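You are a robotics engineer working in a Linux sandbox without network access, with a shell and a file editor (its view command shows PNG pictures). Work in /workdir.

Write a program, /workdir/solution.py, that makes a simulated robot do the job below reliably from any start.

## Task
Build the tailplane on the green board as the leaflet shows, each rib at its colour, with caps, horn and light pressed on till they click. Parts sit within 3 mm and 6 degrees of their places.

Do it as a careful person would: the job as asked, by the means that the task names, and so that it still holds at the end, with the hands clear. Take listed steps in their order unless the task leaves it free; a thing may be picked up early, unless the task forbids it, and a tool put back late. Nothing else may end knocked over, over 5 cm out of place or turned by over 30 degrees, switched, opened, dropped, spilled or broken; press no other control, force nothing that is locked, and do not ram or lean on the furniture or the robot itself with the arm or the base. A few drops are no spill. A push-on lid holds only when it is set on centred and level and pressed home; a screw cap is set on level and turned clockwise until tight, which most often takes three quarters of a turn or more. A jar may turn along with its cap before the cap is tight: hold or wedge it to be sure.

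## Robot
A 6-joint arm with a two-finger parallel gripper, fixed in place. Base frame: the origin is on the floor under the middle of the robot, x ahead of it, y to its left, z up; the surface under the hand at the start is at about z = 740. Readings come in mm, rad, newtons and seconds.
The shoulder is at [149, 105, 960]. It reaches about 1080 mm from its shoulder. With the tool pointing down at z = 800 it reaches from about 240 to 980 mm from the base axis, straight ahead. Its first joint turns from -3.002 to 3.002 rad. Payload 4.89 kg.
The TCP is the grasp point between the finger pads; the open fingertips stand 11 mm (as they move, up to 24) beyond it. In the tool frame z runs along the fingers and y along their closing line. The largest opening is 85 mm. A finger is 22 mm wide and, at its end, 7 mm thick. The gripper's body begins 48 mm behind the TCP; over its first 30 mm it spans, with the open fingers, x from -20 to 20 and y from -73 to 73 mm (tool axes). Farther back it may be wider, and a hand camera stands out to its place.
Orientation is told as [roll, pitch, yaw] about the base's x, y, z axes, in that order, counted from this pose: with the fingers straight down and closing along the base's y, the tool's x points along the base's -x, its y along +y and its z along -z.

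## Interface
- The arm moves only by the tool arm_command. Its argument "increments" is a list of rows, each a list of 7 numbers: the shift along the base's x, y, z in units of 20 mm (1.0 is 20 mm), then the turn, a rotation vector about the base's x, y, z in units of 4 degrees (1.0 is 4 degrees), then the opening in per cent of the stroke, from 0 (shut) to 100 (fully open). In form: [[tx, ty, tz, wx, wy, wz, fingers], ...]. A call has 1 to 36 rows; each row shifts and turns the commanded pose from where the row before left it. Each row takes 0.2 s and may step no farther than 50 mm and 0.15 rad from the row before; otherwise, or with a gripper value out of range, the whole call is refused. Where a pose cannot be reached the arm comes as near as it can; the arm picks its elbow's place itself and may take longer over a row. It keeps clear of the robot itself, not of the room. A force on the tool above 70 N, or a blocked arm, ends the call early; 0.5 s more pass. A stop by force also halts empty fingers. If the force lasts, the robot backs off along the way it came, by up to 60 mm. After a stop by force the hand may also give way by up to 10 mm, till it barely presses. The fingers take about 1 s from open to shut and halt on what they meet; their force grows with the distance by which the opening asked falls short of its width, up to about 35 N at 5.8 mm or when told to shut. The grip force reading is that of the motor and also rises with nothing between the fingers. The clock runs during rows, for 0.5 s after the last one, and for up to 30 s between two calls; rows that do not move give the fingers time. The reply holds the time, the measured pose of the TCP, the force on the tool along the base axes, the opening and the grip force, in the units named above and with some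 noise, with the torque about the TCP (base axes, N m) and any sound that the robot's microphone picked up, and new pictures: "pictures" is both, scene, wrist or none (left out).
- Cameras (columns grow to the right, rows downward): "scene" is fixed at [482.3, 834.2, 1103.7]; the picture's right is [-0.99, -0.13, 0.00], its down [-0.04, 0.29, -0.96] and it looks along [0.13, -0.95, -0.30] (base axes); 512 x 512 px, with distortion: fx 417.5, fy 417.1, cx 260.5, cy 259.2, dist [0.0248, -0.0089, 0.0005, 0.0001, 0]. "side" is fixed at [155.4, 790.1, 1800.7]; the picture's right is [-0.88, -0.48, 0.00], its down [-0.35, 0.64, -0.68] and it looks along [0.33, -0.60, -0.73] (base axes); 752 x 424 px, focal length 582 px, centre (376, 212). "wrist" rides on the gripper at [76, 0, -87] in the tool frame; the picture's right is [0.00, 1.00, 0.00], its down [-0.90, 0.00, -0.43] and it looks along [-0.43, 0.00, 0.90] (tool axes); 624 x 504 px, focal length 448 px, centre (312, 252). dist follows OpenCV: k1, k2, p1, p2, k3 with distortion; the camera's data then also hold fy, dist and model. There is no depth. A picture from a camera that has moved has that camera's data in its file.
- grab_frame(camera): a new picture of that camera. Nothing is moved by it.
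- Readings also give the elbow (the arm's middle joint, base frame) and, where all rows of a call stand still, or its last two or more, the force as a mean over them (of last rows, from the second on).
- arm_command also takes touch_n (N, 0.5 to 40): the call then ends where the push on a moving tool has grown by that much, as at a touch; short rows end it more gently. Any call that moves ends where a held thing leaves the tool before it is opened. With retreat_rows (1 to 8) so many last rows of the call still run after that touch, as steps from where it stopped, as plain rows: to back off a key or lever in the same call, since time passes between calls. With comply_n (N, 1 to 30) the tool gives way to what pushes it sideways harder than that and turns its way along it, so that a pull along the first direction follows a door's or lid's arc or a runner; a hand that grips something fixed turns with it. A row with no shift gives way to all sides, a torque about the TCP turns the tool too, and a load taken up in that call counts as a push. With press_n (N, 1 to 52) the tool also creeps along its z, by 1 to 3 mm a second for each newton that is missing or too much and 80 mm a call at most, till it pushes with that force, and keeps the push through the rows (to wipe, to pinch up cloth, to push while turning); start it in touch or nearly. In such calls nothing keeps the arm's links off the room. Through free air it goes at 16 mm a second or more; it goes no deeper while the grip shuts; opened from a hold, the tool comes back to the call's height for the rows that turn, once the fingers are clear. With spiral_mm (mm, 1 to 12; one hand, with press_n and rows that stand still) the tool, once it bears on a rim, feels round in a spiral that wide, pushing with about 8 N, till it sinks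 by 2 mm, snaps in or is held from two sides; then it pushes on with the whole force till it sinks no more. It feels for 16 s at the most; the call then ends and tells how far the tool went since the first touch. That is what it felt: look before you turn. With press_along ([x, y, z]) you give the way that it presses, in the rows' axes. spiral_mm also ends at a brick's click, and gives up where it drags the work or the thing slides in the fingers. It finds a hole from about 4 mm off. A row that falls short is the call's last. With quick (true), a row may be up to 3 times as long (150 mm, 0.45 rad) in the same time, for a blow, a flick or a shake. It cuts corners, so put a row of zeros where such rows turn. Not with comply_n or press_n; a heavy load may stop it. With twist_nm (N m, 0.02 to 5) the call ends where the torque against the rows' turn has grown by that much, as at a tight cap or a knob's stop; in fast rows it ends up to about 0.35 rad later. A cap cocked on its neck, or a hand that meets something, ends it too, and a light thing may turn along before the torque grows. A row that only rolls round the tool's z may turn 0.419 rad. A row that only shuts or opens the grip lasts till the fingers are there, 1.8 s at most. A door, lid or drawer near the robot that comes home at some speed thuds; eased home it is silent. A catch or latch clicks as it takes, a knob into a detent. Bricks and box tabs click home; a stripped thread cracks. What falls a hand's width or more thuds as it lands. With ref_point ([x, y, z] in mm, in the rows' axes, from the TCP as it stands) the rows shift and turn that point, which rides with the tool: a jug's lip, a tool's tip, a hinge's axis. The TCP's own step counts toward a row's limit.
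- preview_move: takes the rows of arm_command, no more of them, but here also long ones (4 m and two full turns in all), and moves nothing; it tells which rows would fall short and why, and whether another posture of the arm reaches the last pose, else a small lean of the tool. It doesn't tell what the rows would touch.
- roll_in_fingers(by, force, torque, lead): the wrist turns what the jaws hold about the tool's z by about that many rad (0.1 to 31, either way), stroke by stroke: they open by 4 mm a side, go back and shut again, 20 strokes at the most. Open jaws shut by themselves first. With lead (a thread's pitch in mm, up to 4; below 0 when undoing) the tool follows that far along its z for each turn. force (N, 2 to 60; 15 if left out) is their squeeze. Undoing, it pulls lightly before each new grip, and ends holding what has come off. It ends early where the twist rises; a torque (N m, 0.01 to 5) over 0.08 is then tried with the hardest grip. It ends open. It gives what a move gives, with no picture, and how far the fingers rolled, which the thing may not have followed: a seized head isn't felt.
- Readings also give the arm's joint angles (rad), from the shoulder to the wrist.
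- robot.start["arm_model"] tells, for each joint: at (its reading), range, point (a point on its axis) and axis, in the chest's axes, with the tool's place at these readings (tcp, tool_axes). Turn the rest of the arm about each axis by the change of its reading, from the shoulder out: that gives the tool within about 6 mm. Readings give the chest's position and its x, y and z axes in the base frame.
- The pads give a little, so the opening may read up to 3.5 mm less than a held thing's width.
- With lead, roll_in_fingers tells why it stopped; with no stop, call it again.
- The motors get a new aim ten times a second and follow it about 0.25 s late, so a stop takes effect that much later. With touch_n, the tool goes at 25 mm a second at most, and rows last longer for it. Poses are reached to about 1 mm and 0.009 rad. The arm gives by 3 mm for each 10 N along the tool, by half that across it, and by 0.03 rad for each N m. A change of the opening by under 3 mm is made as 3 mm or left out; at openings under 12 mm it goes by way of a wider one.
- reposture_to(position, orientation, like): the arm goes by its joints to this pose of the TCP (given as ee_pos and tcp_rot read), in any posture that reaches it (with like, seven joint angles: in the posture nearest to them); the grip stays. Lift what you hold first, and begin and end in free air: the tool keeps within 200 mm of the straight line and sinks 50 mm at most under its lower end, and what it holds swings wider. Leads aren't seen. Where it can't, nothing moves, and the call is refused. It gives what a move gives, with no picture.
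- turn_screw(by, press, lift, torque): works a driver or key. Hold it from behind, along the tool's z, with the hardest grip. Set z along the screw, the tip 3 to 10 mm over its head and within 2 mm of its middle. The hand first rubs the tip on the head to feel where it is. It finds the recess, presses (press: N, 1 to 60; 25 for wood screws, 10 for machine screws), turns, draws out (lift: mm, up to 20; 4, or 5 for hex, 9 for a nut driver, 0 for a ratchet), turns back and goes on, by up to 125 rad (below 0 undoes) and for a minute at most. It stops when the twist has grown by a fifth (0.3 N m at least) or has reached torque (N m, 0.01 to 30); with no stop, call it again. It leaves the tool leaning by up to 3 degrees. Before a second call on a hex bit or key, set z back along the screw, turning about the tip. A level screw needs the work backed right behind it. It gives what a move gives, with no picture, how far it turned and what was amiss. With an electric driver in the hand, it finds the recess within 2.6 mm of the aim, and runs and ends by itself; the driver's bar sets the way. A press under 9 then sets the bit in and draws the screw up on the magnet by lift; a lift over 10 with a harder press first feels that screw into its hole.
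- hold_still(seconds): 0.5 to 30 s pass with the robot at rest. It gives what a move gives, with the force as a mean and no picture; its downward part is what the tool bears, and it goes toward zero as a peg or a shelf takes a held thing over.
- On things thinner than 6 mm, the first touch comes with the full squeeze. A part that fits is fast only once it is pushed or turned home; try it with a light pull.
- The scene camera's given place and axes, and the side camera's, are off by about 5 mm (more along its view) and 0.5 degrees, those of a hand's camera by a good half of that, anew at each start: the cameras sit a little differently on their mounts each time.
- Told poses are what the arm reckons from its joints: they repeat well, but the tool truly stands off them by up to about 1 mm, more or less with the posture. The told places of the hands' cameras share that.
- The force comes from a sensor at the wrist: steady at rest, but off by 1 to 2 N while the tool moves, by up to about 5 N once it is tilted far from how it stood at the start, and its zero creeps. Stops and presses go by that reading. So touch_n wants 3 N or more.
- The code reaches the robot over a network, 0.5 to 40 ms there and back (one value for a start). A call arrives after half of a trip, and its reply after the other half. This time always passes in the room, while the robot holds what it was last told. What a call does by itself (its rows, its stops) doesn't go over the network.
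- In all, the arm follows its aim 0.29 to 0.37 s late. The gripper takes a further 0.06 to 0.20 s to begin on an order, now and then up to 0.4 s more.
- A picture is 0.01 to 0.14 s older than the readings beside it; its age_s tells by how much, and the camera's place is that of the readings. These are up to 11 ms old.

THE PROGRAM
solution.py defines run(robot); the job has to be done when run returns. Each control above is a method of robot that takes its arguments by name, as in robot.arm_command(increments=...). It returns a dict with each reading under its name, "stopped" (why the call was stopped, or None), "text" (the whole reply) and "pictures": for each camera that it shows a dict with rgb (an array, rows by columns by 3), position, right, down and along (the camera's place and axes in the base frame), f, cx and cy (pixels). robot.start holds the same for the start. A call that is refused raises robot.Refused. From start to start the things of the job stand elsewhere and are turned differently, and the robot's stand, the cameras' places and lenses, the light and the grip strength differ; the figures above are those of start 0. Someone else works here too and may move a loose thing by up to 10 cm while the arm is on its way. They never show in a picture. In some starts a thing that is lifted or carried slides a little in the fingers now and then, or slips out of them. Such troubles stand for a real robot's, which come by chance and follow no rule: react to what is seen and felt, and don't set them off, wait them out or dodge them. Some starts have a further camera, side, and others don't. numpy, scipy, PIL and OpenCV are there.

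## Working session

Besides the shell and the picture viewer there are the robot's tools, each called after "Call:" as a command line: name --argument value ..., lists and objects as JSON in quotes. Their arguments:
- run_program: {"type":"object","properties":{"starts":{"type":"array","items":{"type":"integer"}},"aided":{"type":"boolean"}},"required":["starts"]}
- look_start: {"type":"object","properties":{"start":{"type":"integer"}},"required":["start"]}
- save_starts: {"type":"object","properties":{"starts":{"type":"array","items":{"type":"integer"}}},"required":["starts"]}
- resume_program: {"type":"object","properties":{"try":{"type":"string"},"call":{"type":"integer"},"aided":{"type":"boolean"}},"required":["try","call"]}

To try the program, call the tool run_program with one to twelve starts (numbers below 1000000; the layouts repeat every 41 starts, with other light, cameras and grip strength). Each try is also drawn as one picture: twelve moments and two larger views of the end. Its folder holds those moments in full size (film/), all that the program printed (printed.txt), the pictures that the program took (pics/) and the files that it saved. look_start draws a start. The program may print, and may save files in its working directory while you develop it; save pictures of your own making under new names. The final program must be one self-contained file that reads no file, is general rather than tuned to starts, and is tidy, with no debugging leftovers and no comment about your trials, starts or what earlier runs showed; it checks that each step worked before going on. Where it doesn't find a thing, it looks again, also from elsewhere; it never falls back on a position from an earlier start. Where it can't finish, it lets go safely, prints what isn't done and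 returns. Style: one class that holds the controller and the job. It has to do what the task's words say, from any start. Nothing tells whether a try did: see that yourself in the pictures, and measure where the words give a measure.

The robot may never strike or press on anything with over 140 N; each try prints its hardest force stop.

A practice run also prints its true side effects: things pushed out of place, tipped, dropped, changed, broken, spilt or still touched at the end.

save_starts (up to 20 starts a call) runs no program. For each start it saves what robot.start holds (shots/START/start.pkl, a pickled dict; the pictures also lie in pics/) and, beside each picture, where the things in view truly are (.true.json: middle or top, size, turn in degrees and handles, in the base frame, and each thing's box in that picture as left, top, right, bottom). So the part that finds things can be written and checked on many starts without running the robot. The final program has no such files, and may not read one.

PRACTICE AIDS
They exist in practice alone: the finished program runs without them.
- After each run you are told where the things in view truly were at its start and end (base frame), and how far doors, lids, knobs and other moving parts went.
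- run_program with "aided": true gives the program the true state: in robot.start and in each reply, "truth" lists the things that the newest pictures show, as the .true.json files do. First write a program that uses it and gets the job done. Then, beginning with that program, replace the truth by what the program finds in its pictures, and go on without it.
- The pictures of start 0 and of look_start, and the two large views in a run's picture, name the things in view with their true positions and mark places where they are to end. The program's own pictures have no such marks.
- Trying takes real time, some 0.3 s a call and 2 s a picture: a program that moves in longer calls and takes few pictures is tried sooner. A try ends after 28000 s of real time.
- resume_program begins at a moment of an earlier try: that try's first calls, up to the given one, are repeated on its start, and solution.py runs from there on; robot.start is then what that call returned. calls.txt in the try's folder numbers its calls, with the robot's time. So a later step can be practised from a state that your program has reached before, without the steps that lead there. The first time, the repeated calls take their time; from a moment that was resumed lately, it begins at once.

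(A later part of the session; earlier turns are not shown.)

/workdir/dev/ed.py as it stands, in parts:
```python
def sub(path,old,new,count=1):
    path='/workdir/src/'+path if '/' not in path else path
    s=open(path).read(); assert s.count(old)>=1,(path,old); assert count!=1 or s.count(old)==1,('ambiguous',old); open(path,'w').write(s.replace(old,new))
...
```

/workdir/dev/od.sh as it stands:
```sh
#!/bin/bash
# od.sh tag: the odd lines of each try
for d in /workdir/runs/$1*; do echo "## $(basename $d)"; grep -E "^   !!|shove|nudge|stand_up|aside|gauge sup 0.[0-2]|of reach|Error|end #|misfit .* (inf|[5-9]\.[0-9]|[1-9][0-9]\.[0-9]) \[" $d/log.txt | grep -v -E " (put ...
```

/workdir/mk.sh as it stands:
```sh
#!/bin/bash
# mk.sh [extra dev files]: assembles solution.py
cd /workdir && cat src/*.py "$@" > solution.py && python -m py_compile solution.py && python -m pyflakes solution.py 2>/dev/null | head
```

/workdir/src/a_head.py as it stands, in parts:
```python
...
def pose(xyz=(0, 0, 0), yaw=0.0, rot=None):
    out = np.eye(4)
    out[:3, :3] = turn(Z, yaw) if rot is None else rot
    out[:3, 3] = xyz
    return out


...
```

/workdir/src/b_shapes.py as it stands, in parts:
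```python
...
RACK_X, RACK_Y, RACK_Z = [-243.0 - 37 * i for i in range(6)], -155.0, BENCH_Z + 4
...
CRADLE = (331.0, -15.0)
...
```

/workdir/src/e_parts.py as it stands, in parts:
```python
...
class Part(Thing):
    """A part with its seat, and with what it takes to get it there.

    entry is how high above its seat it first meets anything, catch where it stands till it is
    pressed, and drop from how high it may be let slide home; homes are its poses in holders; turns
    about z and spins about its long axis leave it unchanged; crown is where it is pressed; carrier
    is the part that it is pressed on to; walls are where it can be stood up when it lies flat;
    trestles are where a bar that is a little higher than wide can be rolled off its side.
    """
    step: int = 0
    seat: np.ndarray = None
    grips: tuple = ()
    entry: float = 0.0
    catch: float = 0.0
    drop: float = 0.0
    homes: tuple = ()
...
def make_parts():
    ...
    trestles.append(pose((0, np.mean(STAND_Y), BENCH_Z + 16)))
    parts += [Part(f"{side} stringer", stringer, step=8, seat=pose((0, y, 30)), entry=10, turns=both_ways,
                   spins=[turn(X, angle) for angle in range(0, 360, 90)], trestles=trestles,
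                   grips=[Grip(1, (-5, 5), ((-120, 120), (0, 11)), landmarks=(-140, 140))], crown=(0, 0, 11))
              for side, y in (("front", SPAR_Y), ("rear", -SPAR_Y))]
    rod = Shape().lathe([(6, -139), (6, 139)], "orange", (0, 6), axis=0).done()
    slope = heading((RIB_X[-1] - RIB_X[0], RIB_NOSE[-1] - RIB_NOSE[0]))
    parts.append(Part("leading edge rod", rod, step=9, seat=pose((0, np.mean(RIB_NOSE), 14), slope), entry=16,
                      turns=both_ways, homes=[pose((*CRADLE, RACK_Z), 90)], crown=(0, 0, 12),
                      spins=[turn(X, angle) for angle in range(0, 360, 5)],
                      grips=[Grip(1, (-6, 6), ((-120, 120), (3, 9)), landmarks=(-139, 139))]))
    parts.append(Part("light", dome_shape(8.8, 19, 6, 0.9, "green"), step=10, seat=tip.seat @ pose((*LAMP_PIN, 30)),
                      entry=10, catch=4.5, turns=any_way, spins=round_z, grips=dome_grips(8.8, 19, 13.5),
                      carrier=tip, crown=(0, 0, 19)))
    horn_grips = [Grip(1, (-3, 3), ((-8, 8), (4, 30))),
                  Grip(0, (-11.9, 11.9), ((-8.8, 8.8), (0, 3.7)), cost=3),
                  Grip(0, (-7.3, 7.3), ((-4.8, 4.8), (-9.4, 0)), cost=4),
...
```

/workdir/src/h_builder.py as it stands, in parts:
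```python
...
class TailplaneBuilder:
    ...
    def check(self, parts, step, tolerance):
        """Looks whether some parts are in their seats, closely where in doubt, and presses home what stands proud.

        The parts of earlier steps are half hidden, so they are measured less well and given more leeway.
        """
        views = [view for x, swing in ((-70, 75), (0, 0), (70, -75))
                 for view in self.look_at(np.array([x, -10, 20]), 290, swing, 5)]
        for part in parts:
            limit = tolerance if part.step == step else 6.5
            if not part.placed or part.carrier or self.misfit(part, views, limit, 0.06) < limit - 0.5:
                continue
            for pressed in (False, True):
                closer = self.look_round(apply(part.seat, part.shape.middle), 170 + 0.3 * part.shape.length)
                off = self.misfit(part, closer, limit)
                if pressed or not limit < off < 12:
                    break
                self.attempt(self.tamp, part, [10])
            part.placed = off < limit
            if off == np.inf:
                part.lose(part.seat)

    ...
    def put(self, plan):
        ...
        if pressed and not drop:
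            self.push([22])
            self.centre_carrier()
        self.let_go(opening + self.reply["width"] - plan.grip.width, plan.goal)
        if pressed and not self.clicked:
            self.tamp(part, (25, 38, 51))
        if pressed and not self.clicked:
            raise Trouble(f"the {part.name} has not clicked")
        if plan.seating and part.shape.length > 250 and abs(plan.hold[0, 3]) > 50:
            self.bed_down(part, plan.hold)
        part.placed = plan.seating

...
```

Call:
run_program --starts '[57,58,59,60,61,62]'

```text
start 57: the program ran to its end; ended at 1140 s after 523 calls; force stops 0; side effects: none; picture: runs/042_start57/film.png
truly, at the start (base frame, mm): main spar middle [595.0, -150.0, 758.0], turned -90.0 degrees; hinge spar middle [639.0, -150.0, 758.0], turned -90.0 degrees; red rib middle [676.0, 204.0, 761.0], turned -90.0 degrees; yellow rib middle [674.0, 93.0, 761.0], turned -90.0 degrees; green rib middle [671.0, 278.0, 761.0], turned -90.0 degrees; blue rib middle [669.0, 167.0, 761.0], turned -90.0 degrees; black rib middle [666.0, 241.0, 761.0], turned -90.0 degrees; white rib middle [664.0, 130.0, 761.0], turned -90.0 degrees; root block middle [922.0, 179.0, 757.0], turned -84.0 degrees; tip block middle [1006.0, 244.0, 760.0], turned -86.0 degrees; hinge bracket middle [1012.0, 35.0, 754.0], turned 48.0 degrees; hinge bracket middle [909.0, 90.0, 754.0], turned -99.0 degrees; elevator middle [783.0, -539.0, 746.0], turned -1.0 degrees; stringer middle [756.0, -380.0, 745.0], turned -7.0 degrees; stringer middle [823.0, -663.0, 745.0], turned 23.0 degrees; leading edge rod middle [775.0, -454.0, 746.0], turned 3.0 degrees
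truly, at the end (base frame, mm): main spar middle [840.0, -150.0, 766.0], turned -90.0 degrees; hinge spar middle [770.0, -150.0, 766.0], turned -90.0 degrees; red rib middle [832.0, -23.0, 775.0], turned -90.0 degrees; yellow rib middle [829.0, -74.0, 775.0], turned -90.0 degrees; green rib middle [827.0, -124.0, 775.0], turned -89.0 degrees; blue rib middle [824.0, -175.0, 775.0], turned -90.0 degrees; black rib middle [822.0, -226.0, 775.0], turned -90.0 degrees; white rib middle [819.0, -278.0, 775.0], turned -90.0 degrees; root block middle [833.0, 1.0, 775.0], turned -90.0 degrees; tip block middle [818.0, -316.0, 778.0], turned -90.0 degrees; hinge bracket middle [744.0, -48.0, 776.0], turned -90.0 degrees; hinge bracket middle [744.0, -252.0, 776.0], turned -90.0 degrees; elevator middle [717.0, -151.0, 774.0], turned -90.0 degrees; stringer middle [771.0, -150.0, 788.0], turned -90.0 degrees; stringer middle [841.0, -150.0, 787.0], turned -90.0 degrees; leading edge rod middle [891.0, -149.0, 772.0], turned -96.0 degrees
Trouble: the blue rib slipped out of the fingers.
Trouble: the light slipped out of the fingers.
The tailplane is built.

start 58: the program ran to its end; ended at 1077 s after 497 calls; force stops 0; side effects: none; picture: runs/042_start58/film.png
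truly, at the start (base frame, mm): main spar middle [645.0, -150.0, 758.0], turned -90.0 degrees; hinge spar middle [689.0, -150.0, 758.0], turned -90.0 degrees; red rib middle [726.0, 204.0, 761.0], turned -90.0 degrees; yellow rib middle [724.0, 93.0, 761.0], turned -90.0 degrees; green rib middle [721.0, 278.0, 761.0], turned -90.0 degrees; blue rib middle [719.0, 167.0, 761.0], turned -90.0 degrees; black rib middle [716.0, 241.0, 761.0], turned -90.0 degrees; white rib middle [714.0, 130.0, 761.0], turned -90.0 degrees; root block middle [921.0, 187.0, 757.0], turned -96.0 degrees; tip block middle [1006.0, 256.0, 760.0], turned 82.0 degrees; hinge bracket middle [997.0, -100.0, 754.0], turned 8.0 degrees; hinge bracket middle [897.0, 83.0, 754.0], turned 63.0 degrees; elevator middle [829.0, -627.0, 746.0], turned 23.0 degrees; stringer middle [941.0, -407.0, 745.0], turned -2.0 degrees; stringer middle [888.0, -374.0, 745.0], turned 0.0 degrees; leading edge rod middle [815.0, -517.0, 746.0], turned -1.0 degrees
truly, at the end (base frame, mm): main spar middle [890.0, -150.0, 766.0], turned -90.0 degrees; hinge spar middle [820.0, -150.0, 766.0], turned -90.0 degrees; red rib middle [882.0, -22.0, 775.0], turned -90.0 degrees; yellow rib middle [879.0, -73.0, 775.0], turned -90.0 degrees; green rib middle [877.0, -124.0, 775.0], turned -90.0 degrees; blue rib middle [874.0, -175.0, 775.0], turned -90.0 degrees; black rib middle [872.0, -226.0, 775.0], turned -90.0 degrees; white rib middle [869.0, -277.0, 775.0], turned -90.0 degrees; root block middle [883.0, 1.0, 775.0], turned -90.0 degrees; tip block middle [868.0, -316.0, 778.0], turned -90.0 degrees; hinge bracket middle [794.0, -48.0, 776.0], turned -90.0 degrees; hinge bracket middle [794.0, -253.0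, 776.0], turned -89.0 degrees; elevator middle [767.0, -150.0, 774.0], turned -90.0 degrees; stringer middle [820.0, -150.0, 788.0], turned -90.0 degrees; stringer middle [891.0, -151.0, 787.0], turned 90.0 degrees; leading edge rod middle [941.0, -151.0, 772.0], turned -96.0 degrees
The tailplane is built.

start 59: the program ran to its end; ended at 1107 s after 526 calls; force stops 0; side effects: none; picture: runs/042_start59/film.png
truly, at the start (base frame, mm): main spar middle [595.0, 0.0, 758.0], turned -90.0 degrees; hinge spar middle [639.0, 0.0, 758.0], turned -90.0 degrees; red rib middle [676.0, 354.0, 761.0], turned -90.0 degrees; yellow rib middle [674.0, 243.0, 761.0], turned -90.0 degrees; green rib middle [671.0, 428.0, 761.0], turned -90.0 degrees; blue rib middle [669.0, 317.0, 761.0], turned -90.0 degrees; black rib middle [666.0, 391.0, 761.0], turned -90.0 degrees; white rib middle [664.0, 280.0, 761.0], turned -90.0 degrees; root block middle [876.0, 337.0, 757.0], turned -85.0 degrees; tip block middle [885.0, 414.0, 760.0], turned -86.0 degrees; hinge bracket middle [962.0, 250.0, 754.0], turned -155.0 degrees; hinge bracket middle [864.0, 256.0, 754.0], turned -7.0 degrees; elevator middle [880.0, -486.0, 746.0], turned 176.0 degrees; stringer middle [827.0, -231.0, 745.0], turned 1.0 degrees; stringer middle [923.0, -273.0, 745.0], turned 175.0 degrees; leading edge rod middle [819.0, -378.0, 746.0], turned -12.0 degrees
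truly, at the end (base frame, mm): main spar middle [840.0, 0.0, 766.0], turned -90.0 degrees; hinge spar middle [770.0, 0.0, 766.0], turned -90.0 degrees; red rib middle [832.0, 128.0, 775.0], turned -90.0 degrees; yellow rib middle [829.0, 77.0, 775.0], turned -90.0 degrees; green rib middle [827.0, 26.0, 775.0], turned -90.0 degrees; blue rib middle [824.0, -26.0, 775.0], turned -90.0 degrees; black rib middle [821.0, -77.0, 775.0], turned -90.0 degrees; white rib middle [819.0, -128.0, 775.0], turned -90.0 degrees; root block middle [833.0, 151.0, 775.0], turned -90.0 degrees; tip block middle [817.0, -166.0, 778.0], turned -90.0 degrees; hinge bracket middle [744.0, 103.0, 776.0], turned -91.0 degrees; hinge bracket middle [743.0, -101.0, 776.0], turned -90.0 degrees; elevator middle [717.0, 1.0, 774.0], turned -90.0 degrees; stringer middle [841.0, -1.0, 787.0], turned -90.0 degrees; stringer middle [770.0, 1.0, 788.0], turned 90.0 degrees; leading edge rod middle [891.0, 1.0, 772.0], turned -96.0 degrees
The tailplane is built.

start 60: the program ran to its end; ended at 1001 s after 476 calls; force stops 0; side effects: none; picture: runs/042_start60/film.png
truly, at the start (base frame, mm): main spar middle [545.0, -100.0, 758.0], turned -90.0 degrees; hinge spar middle [589.0, -100.0, 758.0], turned -90.0 degrees; red rib middle [626.0, 254.0, 761.0], turned -90.0 degrees; yellow rib middle [624.0, 143.0, 761.0], turned -90.0 degrees; green rib middle [621.0, 328.0, 761.0], turned -90.0 degrees; blue rib middle [619.0, 217.0, 761.0], turned -90.0 degrees; black rib middle [616.0, 291.0, 761.0], turned -90.0 degrees; white rib middle [614.0, 180.0, 761.0], turned -90.0 degrees; root block middle [796.0, 167.0, 757.0], turned -60.0 degrees; tip block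 middle [812.0, 318.0, 760.0], turned -92.0 degrees; hinge bracket middle [915.0, 94.0, 754.0], turned 4.0 degrees; hinge bracket middle [894.0, -147.0, 754.0], turned 8.0 degrees; elevator middle [701.0, -605.0, 746.0], turned -132.0 degrees; stringer middle [862.0, -348.0, 745.0], turned 4.0 degrees; stringer middle [760.0, -395.0, 745.0], turned -3.0 degrees; leading edge rod middle [740.0, -431.0, 750.0], turned 0.0 degrees
truly, at the end (base frame, mm): main spar middle [790.0, -100.0, 766.0], turned -90.0 degrees; hinge spar middle [720.0, -100.0, 766.0], turned -90.0 degrees; red rib middle [782.0, 27.0, 775.0], turned -90.0 degrees; yellow rib middle [779.0, -24.0, 775.0], turned -90.0 degrees; green rib middle [777.0, -75.0, 775.0], turned -90.0 degrees; blue rib middle [774.0, -125.0, 775.0], turned -90.0 degrees; black rib middle [771.0, -176.0, 775.0], turned -90.0 degrees; white rib middle [769.0, -227.0, 775.0], turned -90.0 degrees; root block middle [783.0, 51.0, 775.0], turned -90.0 degrees; tip block middle [768.0, -267.0, 778.0], turned -90.0 degrees; hinge bracket middle [694.0, -202.0, 776.0], turned -90.0 degrees; hinge bracket middle [693.0, 2.0, 776.0], turned -90.0 degrees; elevator middle [668.0, -99.0, 774.0], turned -90.0 degrees; stringer middle [790.0, -100.0, 787.0], turned -90.0 degrees; stringer middle [721.0, -101.0, 788.0], turned -90.0 degrees; leading edge rod middle [840.0, -100.0, 772.0], turned -96.0 degrees
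The tailplane is built.

start 61: the program ran to its end; ended at 960 s after 487 calls; force stops 0; side effects: none; picture: runs/042_start61/film.png
truly, at the start (base frame, mm): main spar middle [595.0, -150.0, 758.0], turned -90.0 degrees; hinge spar middle [639.0, -150.0, 758.0], turned -90.0 degrees; red rib middle [676.0, 204.0, 761.0], turned -90.0 degrees; yellow rib middle [674.0, 93.0, 761.0], turned -90.0 degrees; green rib middle [671.0, 278.0, 761.0], turned -90.0 degrees; blue rib middle [669.0, 167.0, 761.0], turned -90.0 degrees; black rib middle [666.0, 241.0, 761.0], turned -90.0 degrees; white rib middle [664.0, 130.0, 761.0], turned -90.0 degrees; root block middle [947.0, 180.0, 757.0], turned -83.0 degrees; tip block middle [883.0, 266.0, 760.0], turned -95.0 degrees; hinge bracket middle [847.0, 87.0, 754.0], turned -106.0 degrees; hinge bracket middle [950.0, 105.0, 754.0], turned -116.0 degrees; elevator middle [761.0, -669.0, 746.0], turned -86.0 degrees; stringer middle [769.0, -377.0, 745.0], turned -9.0 degrees; stringer middle [880.0, -442.0, 745.0], turned 0.0 degrees; leading edge rod middle [790.0, -481.0, 750.0], turned 0.0 degrees
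truly, at the end (base frame, mm): main spar middle [840.0, -150.0, 766.0], turned -90.0 degrees; hinge spar middle [770.0, -150.0, 766.0], turned -90.0 degrees; red rib middle [831.0, -23.0, 775.0], turned -90.0 degrees; yellow rib middle [829.0, -74.0, 775.0], turned -90.0 degrees; green rib middle [827.0, -125.0, 775.0], turned -90.0 degrees; blue rib middle [824.0, -176.0, 775.0], turned -90.0 degrees; black rib middle [822.0, -227.0, 775.0], turned -90.0 degrees; white rib middle [819.0, -278.0, 775.0], turned -90.0 degrees; root block middle [832.0, 0.0, 775.0], turned -90.0 degrees; tip block middle [818.0, -317.0, 778.0], turned -90.0 degrees; hinge bracket middle [742.0, -49.0, 776.0], turned -90.0 degrees; hinge bracket middle [743.0, -253.0, 776.0], turned -89.0 degrees; elevator middle [715.0, -151.0, 774.0], turned -90.0 degrees; stringer middle [840.0, -151.0, 787.0], turned -90.0 degrees; stringer middle [770.0, -150.0, 788.0], turned -90.0 degrees; leading edge rod middle [890.0, -151.0, 772.0], turned 84.0 degrees
The tailplane is built.

start 62: the program ran to its end; ended at 932 s after 444 calls; force stops 0; side effects: none; picture: runs/042_start62/film.png
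truly, at the start (base frame, mm): main spar middle [645.0, -100.0, 758.0], turned -90.0 degrees; hinge spar middle [619.0, -71.0, 754.0], turned 89.0 degrees; red rib middle [726.0, 254.0, 761.0], turned -90.0 degrees; yellow rib middle [724.0, 143.0, 761.0], turned -90.0 degrees; green rib middle [721.0, 328.0, 761.0], turned -90.0 degrees; blue rib middle [719.0, 217.0, 761.0], turned -90.0 degrees; black rib middle [716.0, 291.0, 761.0], turned -90.0 degrees; white rib middle [714.0, 180.0, 761.0], turned -90.0 degrees; root block middle [979.0, 142.0, 757.0], turned -150.0 degrees; tip block middle [919.0, 292.0, 760.0], turned 72.0 degrees; hinge bracket middle [865.0, 197.0, 754.0], turned -73.0 degrees; hinge bracket middle [861.0, 141.0, 754.0], turned 97.0 degrees; elevator middle [911.0, -525.0, 746.0], turned -3.0 degrees; stringer middle [819.0, -322.0, 745.0], turned -180.0 degrees; stringer middle [850.0, -373.0, 745.0], turned 172.0 degrees; leading edge rod middle [840.0, -431.0, 750.0], turned 0.0 degrees
truly, at the end (base frame, mm): main spar middle [890.0, -100.0, 766.0], turned -90.0 degrees; hinge spar middle [820.0, -100.0, 766.0], turned 90.0 degrees; red rib middle [882.0, 27.0, 775.0], turned -90.0 degrees; yellow rib middle [879.0, -24.0, 775.0], turned -90.0 degrees; green rib middle [877.0, -75.0, 775.0], turned -90.0 degrees; blue rib middle [874.0, -126.0, 775.0], turned -90.0 degrees; black rib middle [872.0, -177.0, 775.0], turned -90.0 degrees; white rib middle [869.0, -228.0, 775.0], turned -90.0 degrees; root block middle [883.0, 51.0, 775.0], turned -90.0 degrees; tip block middle [868.0, -267.0, 778.0], turned -90.0 degrees; hinge bracket middle [793.0, 1.0, 776.0], turned -90.0 degrees; hinge bracket middle [794.0, -203.0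, 776.0], turned -90.0 degrees; elevator middle [766.0, -100.0, 774.0], turned -90.0 degrees; stringer middle [890.0, -100.0, 787.0], turned 90.0 degrees; stringer middle [820.0, -100.0, 788.0], turned 90.0 degrees; leading edge rod middle [941.0, -100.0, 772.0], turned 84.0 degrees
The tailplane is built.
```

```bash
cd /workdir; dev/od.sh 042; grep -l leant runs/042*/log.txt; grep -h -B5 -E "tamp \[10\] clicked False -[2-9]" runs/04[12]*/log.txt | cut -c1-130; grep -h "gauge" runs/04[12]*/log.txt | awk '{x=$0; sub(/.*col [0-9.]+ \[ */,"",x); split(x,a," "); if (a[1]+0>2.5 || a[1]+0<-2.5) print}' | cut -c1-120
```

```text
## 042_start57
 !! #335 take: there is no way to grip the front stringer 
 !! #339 take: there is no way to grip the front stringer 
 #339 shove front stringer
 #339 nudge front stringer
end #523 cpu 172
## 042_start58
 !! #260 take: there is no way to grip the elevator 
 !! #265 take: there is no way to grip the elevator 
 #265 shove elevator
 #265 nudge elevator
 !! #277 take: there is no way to grip the elevator 
 #277 shove elevator
 #277 nudge elevator
 !! #291 take: there is no way to grip the elevator 
 #291 shove elevator
 #291 nudge elevator
end #497 cpu 154
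## 042_start59
 !! #368 spiral sank 8.0
end #526 cpu 186
## 042_start60
end #476 cpu 134
## 042_start61
end #487 cpu 135
## 042_start62
end #444 cpu 136
   offset board sup 0.83 col 0.00 [-0.2  0.2  0.1  0.  -0.   0. ]
      #408 {'touch_n': 9} tcp [99.7 73.6 40.1] F [0.6 0.2 0.4] T [-4.  9.  2.] w 11.5  
   lower drop 0 short -1.5 off [ 0.3 -0.1 -1.3  0.   0.1 -0.2]
      #414 {'press_n': 10} tcp [-0.1 84.9 43.9] F [-1.2  0.5  9.9] T [ 2.  4. -1.] w 0.0  
   #415 push [10] clicked False None
   #416 tamp [10] clicked False -5.8
--
   offset board sup 0.71 col 0.00 [-0.3  0.1  0.1  0.  -0.   0.1]
      #466 {'touch_n': 9} tcp [98.9 74.4 40.7] F [-0.7  1.1  2.6] T [-12.  -4.   2.] w 11.6  
   lower drop 0 short -0.9 off [ 0.1 -0.1 -0.9 -0.3  0.   0.1]
      #473 {'press_n': 10} tcp [ 0.2 85.  43.9] F [-1.1  1.7  9.4] T [-6. -4.  1.] w 0.0  
   #474 push [10] clicked False None
   #475 tamp [10] clicked False -5.4
--
   offset board sup 0.64 col 1.00 [-0.1 -0.1  0.1  0.   0.  -0. ]
      #412 {'touch_n': 9} tcp [-104.1   95.1   40.9] F [-1.3 -0.9 -0.3] T [ 15. -26.   2.] w 11.5  
   lower drop 0 short -1.2 off [ 0.3  0.3 -0.9  0.1 -0.2  0.1]
      #419 {'press_n': 10} tcp [ 0.2 85.1 44.3] F [-2.2  0.2 10. ] T [ 18. -15.  -5.] w 0.0  
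   #420 push [10] clicked False None
   #421 tamp [10] clicked False -5.4
--
   offset board sup 0.75 col 0.92 [ 0.3  0.2  0.1  0.   0.  -0.2]
      #432 {'touch_n': 9} tcp [-97.9  95.6  41.8] F [-0.1  0.   0.7] T [ -0. -15.   6.] w 11.7  
   lower drop 0 short -0.9 off [ 0.5  0.6 -0.7 -0.  -0.1  0. ]
      #438 {'press_n': 10} tcp [ 0.3 85.2 44.1] F [-0.3  1.2  9.7] T [-9. 16.  1.] w 0.0  
   #439 push [10] clicked False None
   #440 tamp [10] clicked False -5.8
--
   offset board sup 0.74 col 0.30 [ 0.3  0.3  0.1  0.   0.  -0.1]
      #418 {'touch_n': 9} tcp [-96.8  95.   39.7] F [-1.   0.9  2. ] T [  1. -30.  17.] w 11.5  
   lower drop 0 short -0.9 off [ 0.1  0.4 -0.4  0.1 -0.3 -0.1]
      #424 {'press_n': 10} tcp [ 0.7 85.3 44.9] F [-0.3  0.1  9.8] T [  5. -16.   1.] w 0.0  
   #425 push [10] clicked False None
   #426 tamp [10] clicked False -4.6
--
   offset board sup 0.79 col 1.00 [-0.1  0.2  0.1  0.  -0.  -0. ]
      #370 {'touch_n': 9} tcp [109.2  73.3  40.9] F [0.  0.1 1.7] T [-1.  6.  6.] w 11.6  
   lower drop 0 short -0.9 off [ 0.1 -0.4 -0.9  0.2 -0.   0.1]
      #376 {'press_n': 10} tcp [ 0.6 84.8 44.6] F [-0.5  0.  10.2] T [ 6. -1.  1.] w 0.0  
   #377 push [10] clicked False None
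   #378 tamp [10] clicked False -4.9
--
   offset board sup 0.70 col 1.00 [-0.   0.1  0.   0.  -0.  -0.1]
      #374 {'touch_n': 9} tcp [110.2  73.4  41.3] F [-0.7  0.2  0.5] T [-2. -6. -1.] w 11.5  
   lower drop 0 short -0.9 off [ 0.1  0.1 -0.5 -0.2  0.2  0. ]
      #380 {'press_n': 10} tcp [ 0.4 85.1 45.1] F [ 0.5  1.3 10.4] T [-7. -7.  1.] w 0.0  
   #381 push [10] clicked False None
   #382 tamp [10] clicked False -4.8
   #339 gauge sup 0.88 col 1.00 [ 6.6  0.2  3.3 -0.5  0.1  0.8] +- [0.1 0.1 0.2 0.6 0.2 0.1] w 48.4 0.4s
   #331 gauge sup 0.64 col 1.00 [ 3.9  0.3  1.3  0.  -0.7  0.1] +- [0.4 0.1 1.5 1.  1.4 0.2] w 10.1 0.3s
```

```bash
cd /workdir/dev; cat > /tmp/e.py <<'E'
from ed import *
sub('e_parts.py',"homes=[pose((*CRADLE, RACK_Z), 90)], crown=(0, 0, 12),","homes=[pose((*CRADLE, RACK_Z), 90)],")
sub('e_parts.py','''crown is where it is pressed; carrier
    is the part that it is pressed on to; walls are where it can be stood up when it lies flat;
    trestles are where a bar that is a little higher than wide can be rolled off its side.''','''crown is where it may be pressed
    without rocking the frame; carrier is the part that it is pressed on to; walls are where it can
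    be stood up when it lies flat; trestles are where a bar that is a little higher than wide can be
    rolled off its side.''')
sub('h_builder.py','if plan.seating and part.shape.length > 250 and abs(plan.hold[0, 3]) > 50:','if plan.seating and part.crown and part.shape.length > 250 and abs(plan.hold[0, 3]) > 50:')
sub('h_builder.py','if pressed or not limit < off < 12:','if pressed or not part.crown or not limit < off < 12:')
E
PYTHONPATH=.:$PYTHONPATH python /tmp/e.py; cd ..; sed -n '/== elevator/,/== root cap/p' runs/042_start58/log.txt | grep -E "locate|plan|shove|touch_n': 14" | cut -c1-150;  sed -n '/== elevator/,/== root cap/p' runs/042_start61/log.txt | cut -c1-150 | head -30; grep -A14 "== horn" runs/042_start61/log.txt | cut -c1-150; grep "misfit \(elev\|.* bracket\)" runs/042_start61/log.txt | cut -c1-100
```

```text
   #265 locate elevator          0.90 [478. -28.  -6.] up [-0.0, -0.0, 1.0] yaw 113 1s
   #265 shove elevator
      #269 {'touch_n': 14} tcp [473.1 -75.1  20.1] F [-0.2  0.5  0.3] T [-11.  -2.  -6.] w 0.0  
   #277 locate elevator          0.90 [501. -35.  -6.] up [0.0, -0.0, 1.0] yaw 112 1s
   #277 shove elevator
      #282 {'touch_n': 14} tcp [462.3 -95.7  21.8] F [1.  2.3 2.6] T [-27.   4.  -7.] w 0.0  
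   #291 locate leading edge rod  0.76 [351. -41.  -6.] up [-0.0, -0.0, 1.0] yaw 90 1s
   #291 locate elevator          0.75 [ 445. -102.   -6.] up [-0.0, -0.0, 1.0] yaw 115 1s
   #291 shove elevator
      #295 {'touch_n': 14} tcp [372.3 -11.7  16.1] F [-0.3  1.7  0.8] T [-22.  -3. -12.] w 0.0  
   #303 locate elevator          0.80 [ 464. -139.   -6.] up [-0.0, -0.0, 1.0] yaw 121 2s
   plan cost 6.5 w 48 open 62 tip [10.  -1.2  3. ] lean 0 0  goal [  0. -85.  16.   0.   0.   0.] 0.4s
== elevator (after #230, t=446)
   plan cost 9.6 w 48 open 62 tip [ 5.  -1.2  6. ] lean 20 20  goal [  0. -85.  16.   0.   0.   0.] 0.9s
   #232 confirm sup 0.96 col 1.00 [-0.2  0.   0.1 -0.   0.  -0.1]
   #237 took w 48.4
   #239 gauge sup 0.91 col 1.00 [-0.   0.1  0.7 -0.2  0.1  0.1] +- [0.1 0.1 0.1 0.4 0.1 0.1] w 48.4 0.5s
   offset board sup 0.82 col 1.00 [ 0.3 -0.8 -0.   0.  -0.   0.1]
      #244 {'touch_n': 9} tcp [ -2.5 -86.8  42.3] F [-0.4 -0.6  2.8] T [  9. -14.   0.] w 48.4  
   lower drop 0 short -0.3 off [-0.1  0.3 -0.3  0.1  0.1 -0.4]
   #252 misfit white rib        3.0 [-0.2 -0.2  0.1  0.   0.5  0.6] 3 !!
   #252 misfit tip bracket      1.8 [ 0.7 -0.4  0.1  0.  -0.2 -0. ] 3 
   #252 misfit elevator         1.4 [0. 0. 0. 0. 0. 0.] 3 
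   check 4s
== root cap (after #252, t=494)
== horn (after #432, t=850)
   plan cost 6.1 w 24 open 38 tip [ 0.  -4.   9.7] lean 2 2  goal [ 191.7 -214.    -2.6   78.2   78.2   63.1] 8.4s
   #434 confirm sup 0.62 col 1.00 [ 0.2  0.1 -0.  -0.  -0.   0. ]
   #439 took w 24.1
   #441 gauge sup 0.76 col 1.00 [-1.1  0.3  2.5  0.2 -1.3 -0.6] +- [0.5 0.1 0.8 0.8 0.5 0.4] w 24.1 0.2s
      #444 {'touch_n': 9} tcp [ 200.9 -214.7   16.4] F [-0.3 -0.3  0.6] T [ 4. -7.  2.] w 24.1  
   lower drop 0 short -2.1 off [ 0.4 -0.2 -2.1  0.3 -0.1 -0. ]
== horn (after #446, t=883)
   plan cost 23.1 w 24 open 38 tip [0.  2.  2.2] lean 52 50  goal [ 202.  -214.    -2.6    0.     0.    90. ] 2.5s
   #448 confirm sup 0.75 col 1.00 [-1.2 -0.4  0.   0.  -0.  -0.1]
   #453 took w 24.1
   #455 gauge sup 0.69 col 1.00 [-1.4 -0.   2.4  0.3  1.3 -0.4] +- [0.5 0.1 0.7 0.6 1.6 0.5] w 24.1 0.3s
      #458 {'touch_n': 9} tcp [ 178.7 -213.4   14.4] F [-1.1  0.6  3.5] T [-17. -13. -17.] w 24.1  
   lower drop 0 short -0.2 off [ 0.3  0.6 -0.2  0.1 -0.1 -0.1]
== horn (after #460, t=910)
   plan cost 0.5 w 6 open 20 tip [ 0.   0.  10.5] lean 0 1  goal [-50.2 -87.3  28.8   0.3  -0.5  90. ] 0.2s
   #462 confirm sup 0.81 col 1.00 [-3.   0.8 -0.   0.  -0.  -0.1]
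   plan cost 0.5 w 6 open 20 tip [ 0.   0.  10.5] lean 0 1  goal [-50.2 -87.3  28.8   0.3  -0.5  90. ] 0.2s
   #464 confirm sup 0.81 col 1.00 [ 0.3  0.1 -0.   0.  -0.  -0. ]
   #469 took w 6.1
   #471 gauge sup 0.56 col 1.00 [-0.1 -0.1  0.1  0.  -0.  -0. ] +- [0.3 0.3 0.4 0.5 0.3 0.7] w 6.1 0.2s
   offset elevator sup 0.51 col 1.00 [ 0.3 -0.6  0.   0.   0.  -0.1]
      #474 {'touch_n': 9} tcp [-49.3 -88.3  64.4] F [-0.4 -0.1  3.6] T [-4. -8.  2.] w 6.1  
   lower drop 0 short -0.1 off [ 0.7  0.1 -0.1 -0.1  0.1 -0. ]
      #475 {'press_n': 22} tcp [-49.3 -88.1  62.9] F [-2.2 -1.  20.4] T [-24.  -4.   0.] w 6.1  heard: snap
   #476 push [22] clicked True None
   #485 misfit main spar        1.8 [ 0.5 -0.5  0.1 -1.9 -0.1 -0.1] 3 
   #485 misfit hinge spar       1.7 [ 0.3 -0.6  0.2 -0.5  0.  -0.4] 3 
   #485 misfit red rib          1.6 [ 1.3 -0.4  0.  -0.  -0.2 -0.1] 3 
   #230 misfit root bracket     0.4 [0. 0. 0. 0. 0. 0.] 3 
   #230 misfit tip bracket      0.7 [0. 0. 0. 0. 0. 0.] 3 
   #252 misfit tip bracket      1.8 [ 0.7 -0.4  0.1  0.  -0.2 -0. ] 3 
   #252 misfit elevator         1.4 [0. 0. 0. 0. 0. 0.] 3 
   #302 misfit root bracket     2.0 [ 0.8 -0.3 -0.1 -0.   0.1 -0.4] 3 
   #302 misfit tip bracket      1.9 [ 0.3 -0.1  0.1  0.  -0.  -0. ] 3 
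   #384 misfit elevator         1.6 [ 0.9 -0.1  1.   0.5 -0.1  0. ] 3 
   #485 misfit elevator         2.4 [ 1.1 -1.1  1.   1.2 -0.   0.3] 3 
```

```bash
cd /workdir; awk 'length>120' src/*.py; ./mk.sh dev/dbg.py
```

```text
(no output)
```

Call:
run_program --starts '[63,64,65,66,67,68]'

```text
start 63: the program ran to its end; ended at 1077 s after 516 calls; force stops 0; side effects: none; picture: runs/043_start63/film.png
truly, at the start (base frame, mm): main spar middle [595.0, -50.0, 758.0], turned -90.0 degrees; hinge spar middle [639.0, -50.0, 758.0], turned -90.0 degrees; red rib middle [676.0, 304.0, 761.0], turned -90.0 degrees; yellow rib middle [674.0, 193.0, 761.0], turned -90.0 degrees; green rib middle [671.0, 378.0, 761.0], turned -90.0 degrees; blue rib middle [669.0, 267.0, 761.0], turned -90.0 degrees; black rib middle [666.0, 341.0, 761.0], turned -90.0 degrees; white rib middle [664.0, 230.0, 761.0], turned -90.0 degrees; root block middle [865.0, 304.0, 757.0], turned -92.0 degrees; tip block middle [973.0, 368.0, 760.0], turned -99.0 degrees; hinge bracket middle [840.0, 209.0, 754.0], turned 65.0 degrees; hinge bracket middle [1063.0, 218.0, 754.0], turned 78.0 degrees; elevator middle [880.0, -532.0, 746.0], turned 165.0 degrees; stringer middle [803.0, -290.0, 745.0], turned -9.0 degrees; stringer middle [788.0, -342.0, 745.0], turned 1.0 degrees; leading edge rod middle [790.0, -381.0, 750.0], turned 0.0 degrees
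truly, at the end (base frame, mm): main spar middle [840.0, -50.0, 766.0], turned -90.0 degrees; hinge spar middle [770.0, -50.0, 766.0], turned -90.0 degrees; red rib middle [832.0, 78.0, 775.0], turned -90.0 degrees; yellow rib middle [829.0, 27.0, 775.0], turned -90.0 degrees; green rib middle [827.0, -24.0, 775.0], turned -90.0 degrees; blue rib middle [824.0, -75.0, 775.0], turned -90.0 degrees; black rib middle [821.0, -126.0, 775.0], turned -90.0 degrees; white rib middle [818.0, -177.0, 775.0], turned -90.0 degrees; root block middle [833.0, 101.0, 775.0], turned -90.0 degrees; tip block middle [817.0, -216.0, 778.0], turned -90.0 degrees; hinge bracket middle [744.0, 51.0, 776.0], turned -90.0 degrees; hinge bracket middle [743.0, -152.0, 776.0], turned -90.0 degrees; elevator middle [717.0, -50.0, 774.0], turned -90.0 degrees; stringer middle [840.0, -50.0, 787.0], turned 90.0 degrees; stringer middle [770.0, -49.0, 788.0], turned 90.0 degrees; leading edge rod middle [890.0, -50.0, 772.0], turned -96.0 degrees
Trouble: the fingers met something beside the root block.
The tailplane is built.

start 64: the program ran to its end; ended at 1685 s after 689 calls; force stops 0; side effects: none; picture: runs/043_start64/film.png
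truly, at the start (base frame, mm): main spar middle [545.0, -150.0, 758.0], turned -90.0 degrees; hinge spar middle [589.0, -150.0, 758.0], turned -90.0 degrees; red rib middle [626.0, 204.0, 761.0], turned -90.0 degrees; yellow rib middle [624.0, 93.0, 761.0], turned -90.0 degrees; green rib middle [621.0, 278.0, 761.0], turned -90.0 degrees; blue rib middle [619.0, 167.0, 761.0], turned -90.0 degrees; black rib middle [616.0, 241.0, 761.0], turned -90.0 degrees; white rib middle [614.0, 130.0, 761.0], turned -90.0 degrees; root block middle [820.0, 175.0, 757.0], turned -96.0 degrees; tip block middle [931.0, 255.0, 760.0], turned -73.0 degrees; hinge bracket middle [837.0, 78.0, 754.0], turned -105.0 degrees; hinge bracket middle [927.0, 92.0, 754.0], turned -172.0 degrees; elevator middle [895.0, -562.0, 746.0], turned 169.0 degrees; stringer middle [764.0, -407.0, 745.0], turned 1.0 degrees; stringer middle [740.0, -437.0, 745.0], turned 0.0 degrees; leading edge rod middle [740.0, -481.0, 750.0], turned 0.0 degrees
truly, at the end (base frame, mm): main spar middle [790.0, -150.0, 766.0], turned -90.0 degrees; hinge spar middle [720.0, -150.0, 766.0], turned -90.0 degrees; red rib middle [782.0, -23.0, 775.0], turned -90.0 degrees; yellow rib middle [779.0, -74.0, 775.0], turned -90.0 degrees; green rib middle [777.0, -125.0, 775.0], turned -90.0 degrees; blue rib middle [774.0, -175.0, 775.0], turned -90.0 degrees; black rib middle [772.0, -226.0, 775.0], turned -90.0 degrees; white rib middle [769.0, -278.0, 775.0], turned -90.0 degrees; root block middle [782.0, 1.0, 775.0], turned -90.0 degrees; tip block middle [768.0, -317.0, 778.0], turned -90.0 degrees; hinge bracket middle [693.0, -48.0, 776.0], turned -90.0 degrees; hinge bracket middle [694.0, -252.0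, 776.0], turned -89.0 degrees; elevator middle [668.0, -150.0, 774.0], turned -90.0 degrees; stringer middle [791.0, -150.0, 787.0], turned 90.0 degrees; stringer middle [720.0, -151.0, 788.0], turned -90.0 degrees; leading edge rod middle [840.0, -152.0, 772.0], turned -96.0 degrees
Trouble: the main spar slipped out of the fingers.
Trouble: the main spar slipped out of the fingers.
Trouble: the white rib slipped out of the fingers.
Trouble: the root block slipped out of the fingers.
Trouble: the root block sits badly in the fingers.
The tailplane is built.

start 65: the program ran to its end; ended at 1060 s after 495 calls; force stops 0; side effects: none; picture: runs/043_start65/film.png
truly, at the start (base frame, mm): main spar middle [279.0, -421.0, 758.0], turned -135.0 degrees; hinge spar middle [310.0, -452.0, 758.0], turned -135.0 degrees; red rib middle [587.0, -228.0, 761.0], turned -135.0 degrees; yellow rib middle [506.0, -305.0, 761.0], turned -135.0 degrees; green rib middle [635.0, -173.0, 761.0], turned -135.0 degrees; blue rib middle [555.0, -249.0, 761.0], turned -135.0 degrees; black rib middle [606.0, -195.0, 761.0], turned -135.0 degrees; white rib middle [525.0, -272.0, 761.0], turned -135.0 degrees; root block middle [735.0, -521.0, 757.0], turned -123.0 degrees; tip block middle [758.0, -318.0, 760.0], turned 25.0 degrees; hinge bracket middle [656.0, -366.0, 754.0], turned -100.0 degrees; hinge bracket middle [593.0, -428.0, 754.0], turned -138.0 degrees; elevator middle [122.0, -892.0, 746.0], turned -43.0 degrees; stringer middle [223.0, -705.0, 745.0], turned -52.0 degrees; stringer middle [230.0, -779.0, 745.0], turned -44.0 degrees; leading edge rod middle [183.0, -793.0, 750.0], turned -45.0 degrees
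truly, at the end (base frame, mm): main spar middle [452.0, -594.0, 766.0], turned -135.0 degrees; hinge spar middle [403.0, -545.0, 766.0], turned -135.0 degrees; red rib middle [536.0, -498.0, 775.0], turned -135.0 degrees; yellow rib middle [498.0, -532.0, 775.0], turned -135.0 degrees; green rib middle [461.0, -567.0, 775.0], turned -135.0 degrees; blue rib middle [423.0, -601.0, 775.0], turned -135.0 degrees; black rib middle [385.0, -635.0, 775.0], turned -135.0 degrees; white rib middle [347.0, -670.0, 775.0], turned -135.0 degrees; root block middle [553.0, -482.0, 775.0], turned -134.0 degrees; tip block middle [320.0, -697.0, 778.0], turned -134.0 degrees; hinge bracket middle [456.0, -453.0, 776.0], turned -136.0 degrees; hinge bracket middle [312.0, -598.0, 776.0], turned -136.0 degrees; elevator middle [365.0, -506.0, 774.0], turned -135.0 degrees; stringer middle [452.0, -595.0, 787.0], turned -135.0 degrees; stringer middle [403.0, -545.0, 788.0], turned -135.0 degrees; leading edge rod middle [488.0, -630.0, 772.0], turned -141.0 degrees
Trouble: the green rib slipped out of the fingers.
Trouble: the blue rib slipped out of the fingers.
The tailplane is built.

start 66: the program ran to its end; ended at 1078 s after 526 calls; force stops 0; side effects: none; picture: runs/043_start66/film.png
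truly, at the start (base frame, mm): main spar middle [545.0, 50.0, 758.0], turned -90.0 degrees; hinge spar middle [589.0, 50.0, 758.0], turned -90.0 degrees; red rib middle [626.0, 404.0, 761.0], turned -90.0 degrees; yellow rib middle [624.0, 293.0, 761.0], turned -90.0 degrees; green rib middle [621.0, 478.0, 761.0], turned -90.0 degrees; blue rib middle [619.0, 367.0, 761.0], turned -90.0 degrees; black rib middle [616.0, 441.0, 761.0], turned -90.0 degrees; white rib middle [614.0, 330.0, 761.0], turned -90.0 degrees; root block middle [821.0, 386.0, 757.0], turned -94.0 degrees; tip block middle [806.0, 466.0, 760.0], turned -91.0 degrees; hinge bracket middle [738.0, 326.0, 754.0], turned -84.0 degrees; hinge bracket middle [921.0, 199.0, 754.0], turned 2.0 degrees; elevator middle [849.0, -395.0, 746.0], turned -168.0 degrees; stringer middle [782.0, -190.0, 745.0], turned 1.0 degrees; stringer middle [721.0, -243.0, 745.0], turned -3.0 degrees; leading edge rod middle [743.0, -283.0, 750.0], turned 0.0 degrees
truly, at the end (base frame, mm): main spar middle [790.0, 50.0, 766.0], turned -90.0 degrees; hinge spar middle [720.0, 50.0, 766.0], turned -90.0 degrees; red rib middle [781.0, 178.0, 775.0], turned -90.0 degrees; yellow rib middle [779.0, 126.0, 775.0], turned -90.0 degrees; green rib middle [776.0, 76.0, 775.0], turned -90.0 degrees; blue rib middle [774.0, 25.0, 775.0], turned -90.0 degrees; black rib middle [772.0, -26.0, 775.0], turned -90.0 degrees; white rib middle [769.0, -77.0, 775.0], turned -90.0 degrees; root block middle [782.0, 201.0, 775.0], turned -90.0 degrees; tip block middle [768.0, -117.0, 778.0], turned -90.0 degrees; hinge bracket middle [693.0, 152.0, 776.0], turned -90.0 degrees; hinge bracket middle [694.0, -52.0, 776.0], turned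 -90.0 degrees; elevator middle [667.0, 50.0, 774.0], turned -90.0 degrees; stringer middle [720.0, 50.0, 788.0], turned -90.0 degrees; stringer middle [790.0, 50.0, 787.0], turned -90.0 degrees; leading edge rod middle [840.0, 49.0, 772.0], turned -96.0 degrees
Trouble: the fingers missed the root bracket.
Trouble: the front stringer slipped out of the fingers.
Trouble: the leading edge rod slipped out of the fingers.
Trouble: the horn slipped out of the fingers.
The tailplane is built.

start 67: the program ran to its end; ended at 854 s after 424 calls; force stops 0; side effects: none; picture: runs/043_start67/film.png
truly, at the start (base frame, mm): main spar middle [545.0, -150.0, 758.0], turned -90.0 degrees; hinge spar middle [589.0, -150.0, 758.0], turned -90.0 degrees; red rib middle [626.0, 204.0, 761.0], turned -90.0 degrees; yellow rib middle [624.0, 93.0, 761.0], turned -90.0 degrees; green rib middle [621.0, 278.0, 761.0], turned -90.0 degrees; blue rib middle [619.0, 167.0, 761.0], turned -90.0 degrees; black rib middle [616.0, 241.0, 761.0], turned -90.0 degrees; white rib middle [614.0, 130.0, 761.0], turned -90.0 degrees; root block middle [930.0, 198.0, 757.0], turned -98.0 degrees; tip block middle [812.0, 260.0, 760.0], turned -90.0 degrees; hinge bracket middle [892.0, -11.0, 754.0], turned -178.0 degrees; hinge bracket middle [945.0, 84.0, 754.0], turned -79.0 degrees; elevator middle [679.0, -575.0, 746.0], turned 178.0 degrees; stringer middle [760.0, -379.0, 745.0], turned -171.0 degrees; stringer middle [762.0, -433.0, 745.0], turned -2.0 degrees; leading edge rod middle [808.0, -522.0, 746.0], turned 0.0 degrees
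truly, at the end (base frame, mm): main spar middle [790.0, -150.0, 766.0], turned -90.0 degrees; hinge spar middle [720.0, -150.0, 766.0], turned -90.0 degrees; red rib middle [782.0, -23.0, 775.0], turned -90.0 degrees; yellow rib middle [779.0, -74.0, 775.0], turned -90.0 degrees; green rib middle [777.0, -125.0, 775.0], turned -90.0 degrees; blue rib middle [774.0, -175.0, 775.0], turned -90.0 degrees; black rib middle [771.0, -226.0, 775.0], turned -90.0 degrees; white rib middle [769.0, -278.0, 775.0], turned -90.0 degrees; root block middle [783.0, 1.0, 775.0], turned -90.0 degrees; tip block middle [768.0, -316.0, 778.0], turned -90.0 degrees; hinge bracket middle [694.0, -49.0, 776.0], turned -89.0 degrees; hinge bracket middle [693.0, -251.0, 776.0], turned -90.0 degrees; elevator middle [666.0, -150.0, 774.0], turned -90.0 degrees; stringer middle [791.0, -150.0, 787.0], turned 90.0 degrees; stringer middle [720.0, -149.0, 788.0], turned -90.0 degrees; leading edge rod middle [840.0, -149.0, 772.0], turned -96.0 degrees
The tailplane is built.

start 68: the program ran to its end; ended at 1104 s after 550 calls; force stops 0; side effects: none; picture: runs/043_start68/film.png
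truly, at the start (base frame, mm): main spar middle [595.0, -50.0, 758.0], turned -90.0 degrees; hinge spar middle [639.0, -50.0, 758.0], turned -90.0 degrees; red rib middle [676.0, 304.0, 761.0], turned -90.0 degrees; yellow rib middle [674.0, 193.0, 761.0], turned -90.0 degrees; green rib middle [671.0, 378.0, 761.0], turned -90.0 degrees; blue rib middle [669.0, 267.0, 761.0], turned -90.0 degrees; black rib middle [666.0, 341.0, 761.0], turned -90.0 degrees; white rib middle [664.0, 230.0, 761.0], turned -90.0 degrees; root block middle [944.0, 273.0, 757.0], turned -86.0 degrees; tip block middle [911.0, 363.0, 760.0], turned 74.0 degrees; hinge bracket middle [819.0, 185.0, 754.0], turned -127.0 degrees; hinge bracket middle [1040.0, 186.0, 754.0], turned 121.0 degrees; elevator middle [782.0, -475.0, 746.0], turned -2.0 degrees; stringer middle [827.0, -274.0, 745.0], turned -1.0 degrees; stringer middle [769.0, -331.0, 745.0], turned 1.0 degrees; leading edge rod middle [806.0, -382.0, 750.0], turned 0.0 degrees
truly, at the end (base frame, mm): main spar middle [840.0, -50.0, 766.0], turned -90.0 degrees; hinge spar middle [770.0, -50.0, 766.0], turned -90.0 degrees; red rib middle [832.0, 77.0, 775.0], turned -90.0 degrees; yellow rib middle [829.0, 27.0, 775.0], turned -90.0 degrees; green rib middle [827.0, -25.0, 775.0], turned -90.0 degrees; blue rib middle [824.0, -76.0, 775.0], turned -90.0 degrees; black rib middle [822.0, -126.0, 775.0], turned -90.0 degrees; white rib middle [819.0, -177.0, 775.0], turned -90.0 degrees; root block middle [833.0, 101.0, 775.0], turned -90.0 degrees; tip block middle [818.0, -217.0, 778.0], turned -90.0 degrees; hinge bracket middle [744.0, -152.0, 776.0], turned -89.0 degrees; hinge bracket middle [744.0, 52.0, 776.0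], turned -90.0 degrees; elevator middle [717.0, -50.0, 774.0], turned -90.0 degrees; stringer middle [771.0, -51.0, 788.0], turned -90.0 degrees; stringer middle [840.0, -50.0, 787.0], turned -90.0 degrees; leading edge rod middle [891.0, -50.0, 772.0], turned 84.0 degrees
Trouble: the green rib slipped out of the fingers.
Trouble: the fingers missed the rear stringer.
Trouble: the rear stringer slipped out of the fingers.
The tailplane is built.
```

```bash
cd /workdir; dev/od.sh 043 | grep -v nudge | cut -c1-90; grep -l leant runs/043*/log.txt; for s in 63 64 65 66 67 68; do echo -n "$s: $(grep -c 'heard: snap' runs/043_start$s/log.txt) snaps; "; done; cat > dev/ends.py <<'E'
import sys,glob,cv2,numpy as np
ims=[]
for d in sorted(glob.glob(f'/workdir/runs/{sys.argv[1]}*')):
    f=sorted(glob.glob(d+'/pics/*_wrist.png'),key=lambda f:int(f.split('/')[-1].split('_')[0]))
    import re
    im=cv2.imread(d+'/film.png')[600:,640:][:,70:570]
    cv2.putText(im,d.split('_')[-1],(5,390),0,0.7,(255,255,255),2); ims.append(im)
ims+=[ims[0]*0]*(-len(ims)%3)
cv2.imwrite('/tmp/m.png',np.vstack([np.hstack(ims[i:i+3]) for i in range(0,len(ims),3)]))
E
python dev/ends.py 043
```

```text
## 043_start63
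 !! #167 take: the fingers met something beside the root block 
end #516 cpu 156
## 043_start64
 #71 stand_up main spar
 set aside
end #689 cpu 344
## 043_start65
end #495 cpu 146
## 043_start66
 !! #226 take: the fingers missed the root bracket [0.0, 45.9, 45.9]
end #526 cpu 132
## 043_start67
end #424 cpu 100
## 043_start68
 !! #378 take: the fingers missed the rear stringer [0.0, 18.9, 18.9]
 !! #394 take: the rear stringer slipped out of the fingers 
end #550 cpu 148
63: 4 snaps; 64: 4 snaps; 65: 4 snaps; 66: 4 snaps; 67: 4 snaps; 68: 4 snaps; 
```

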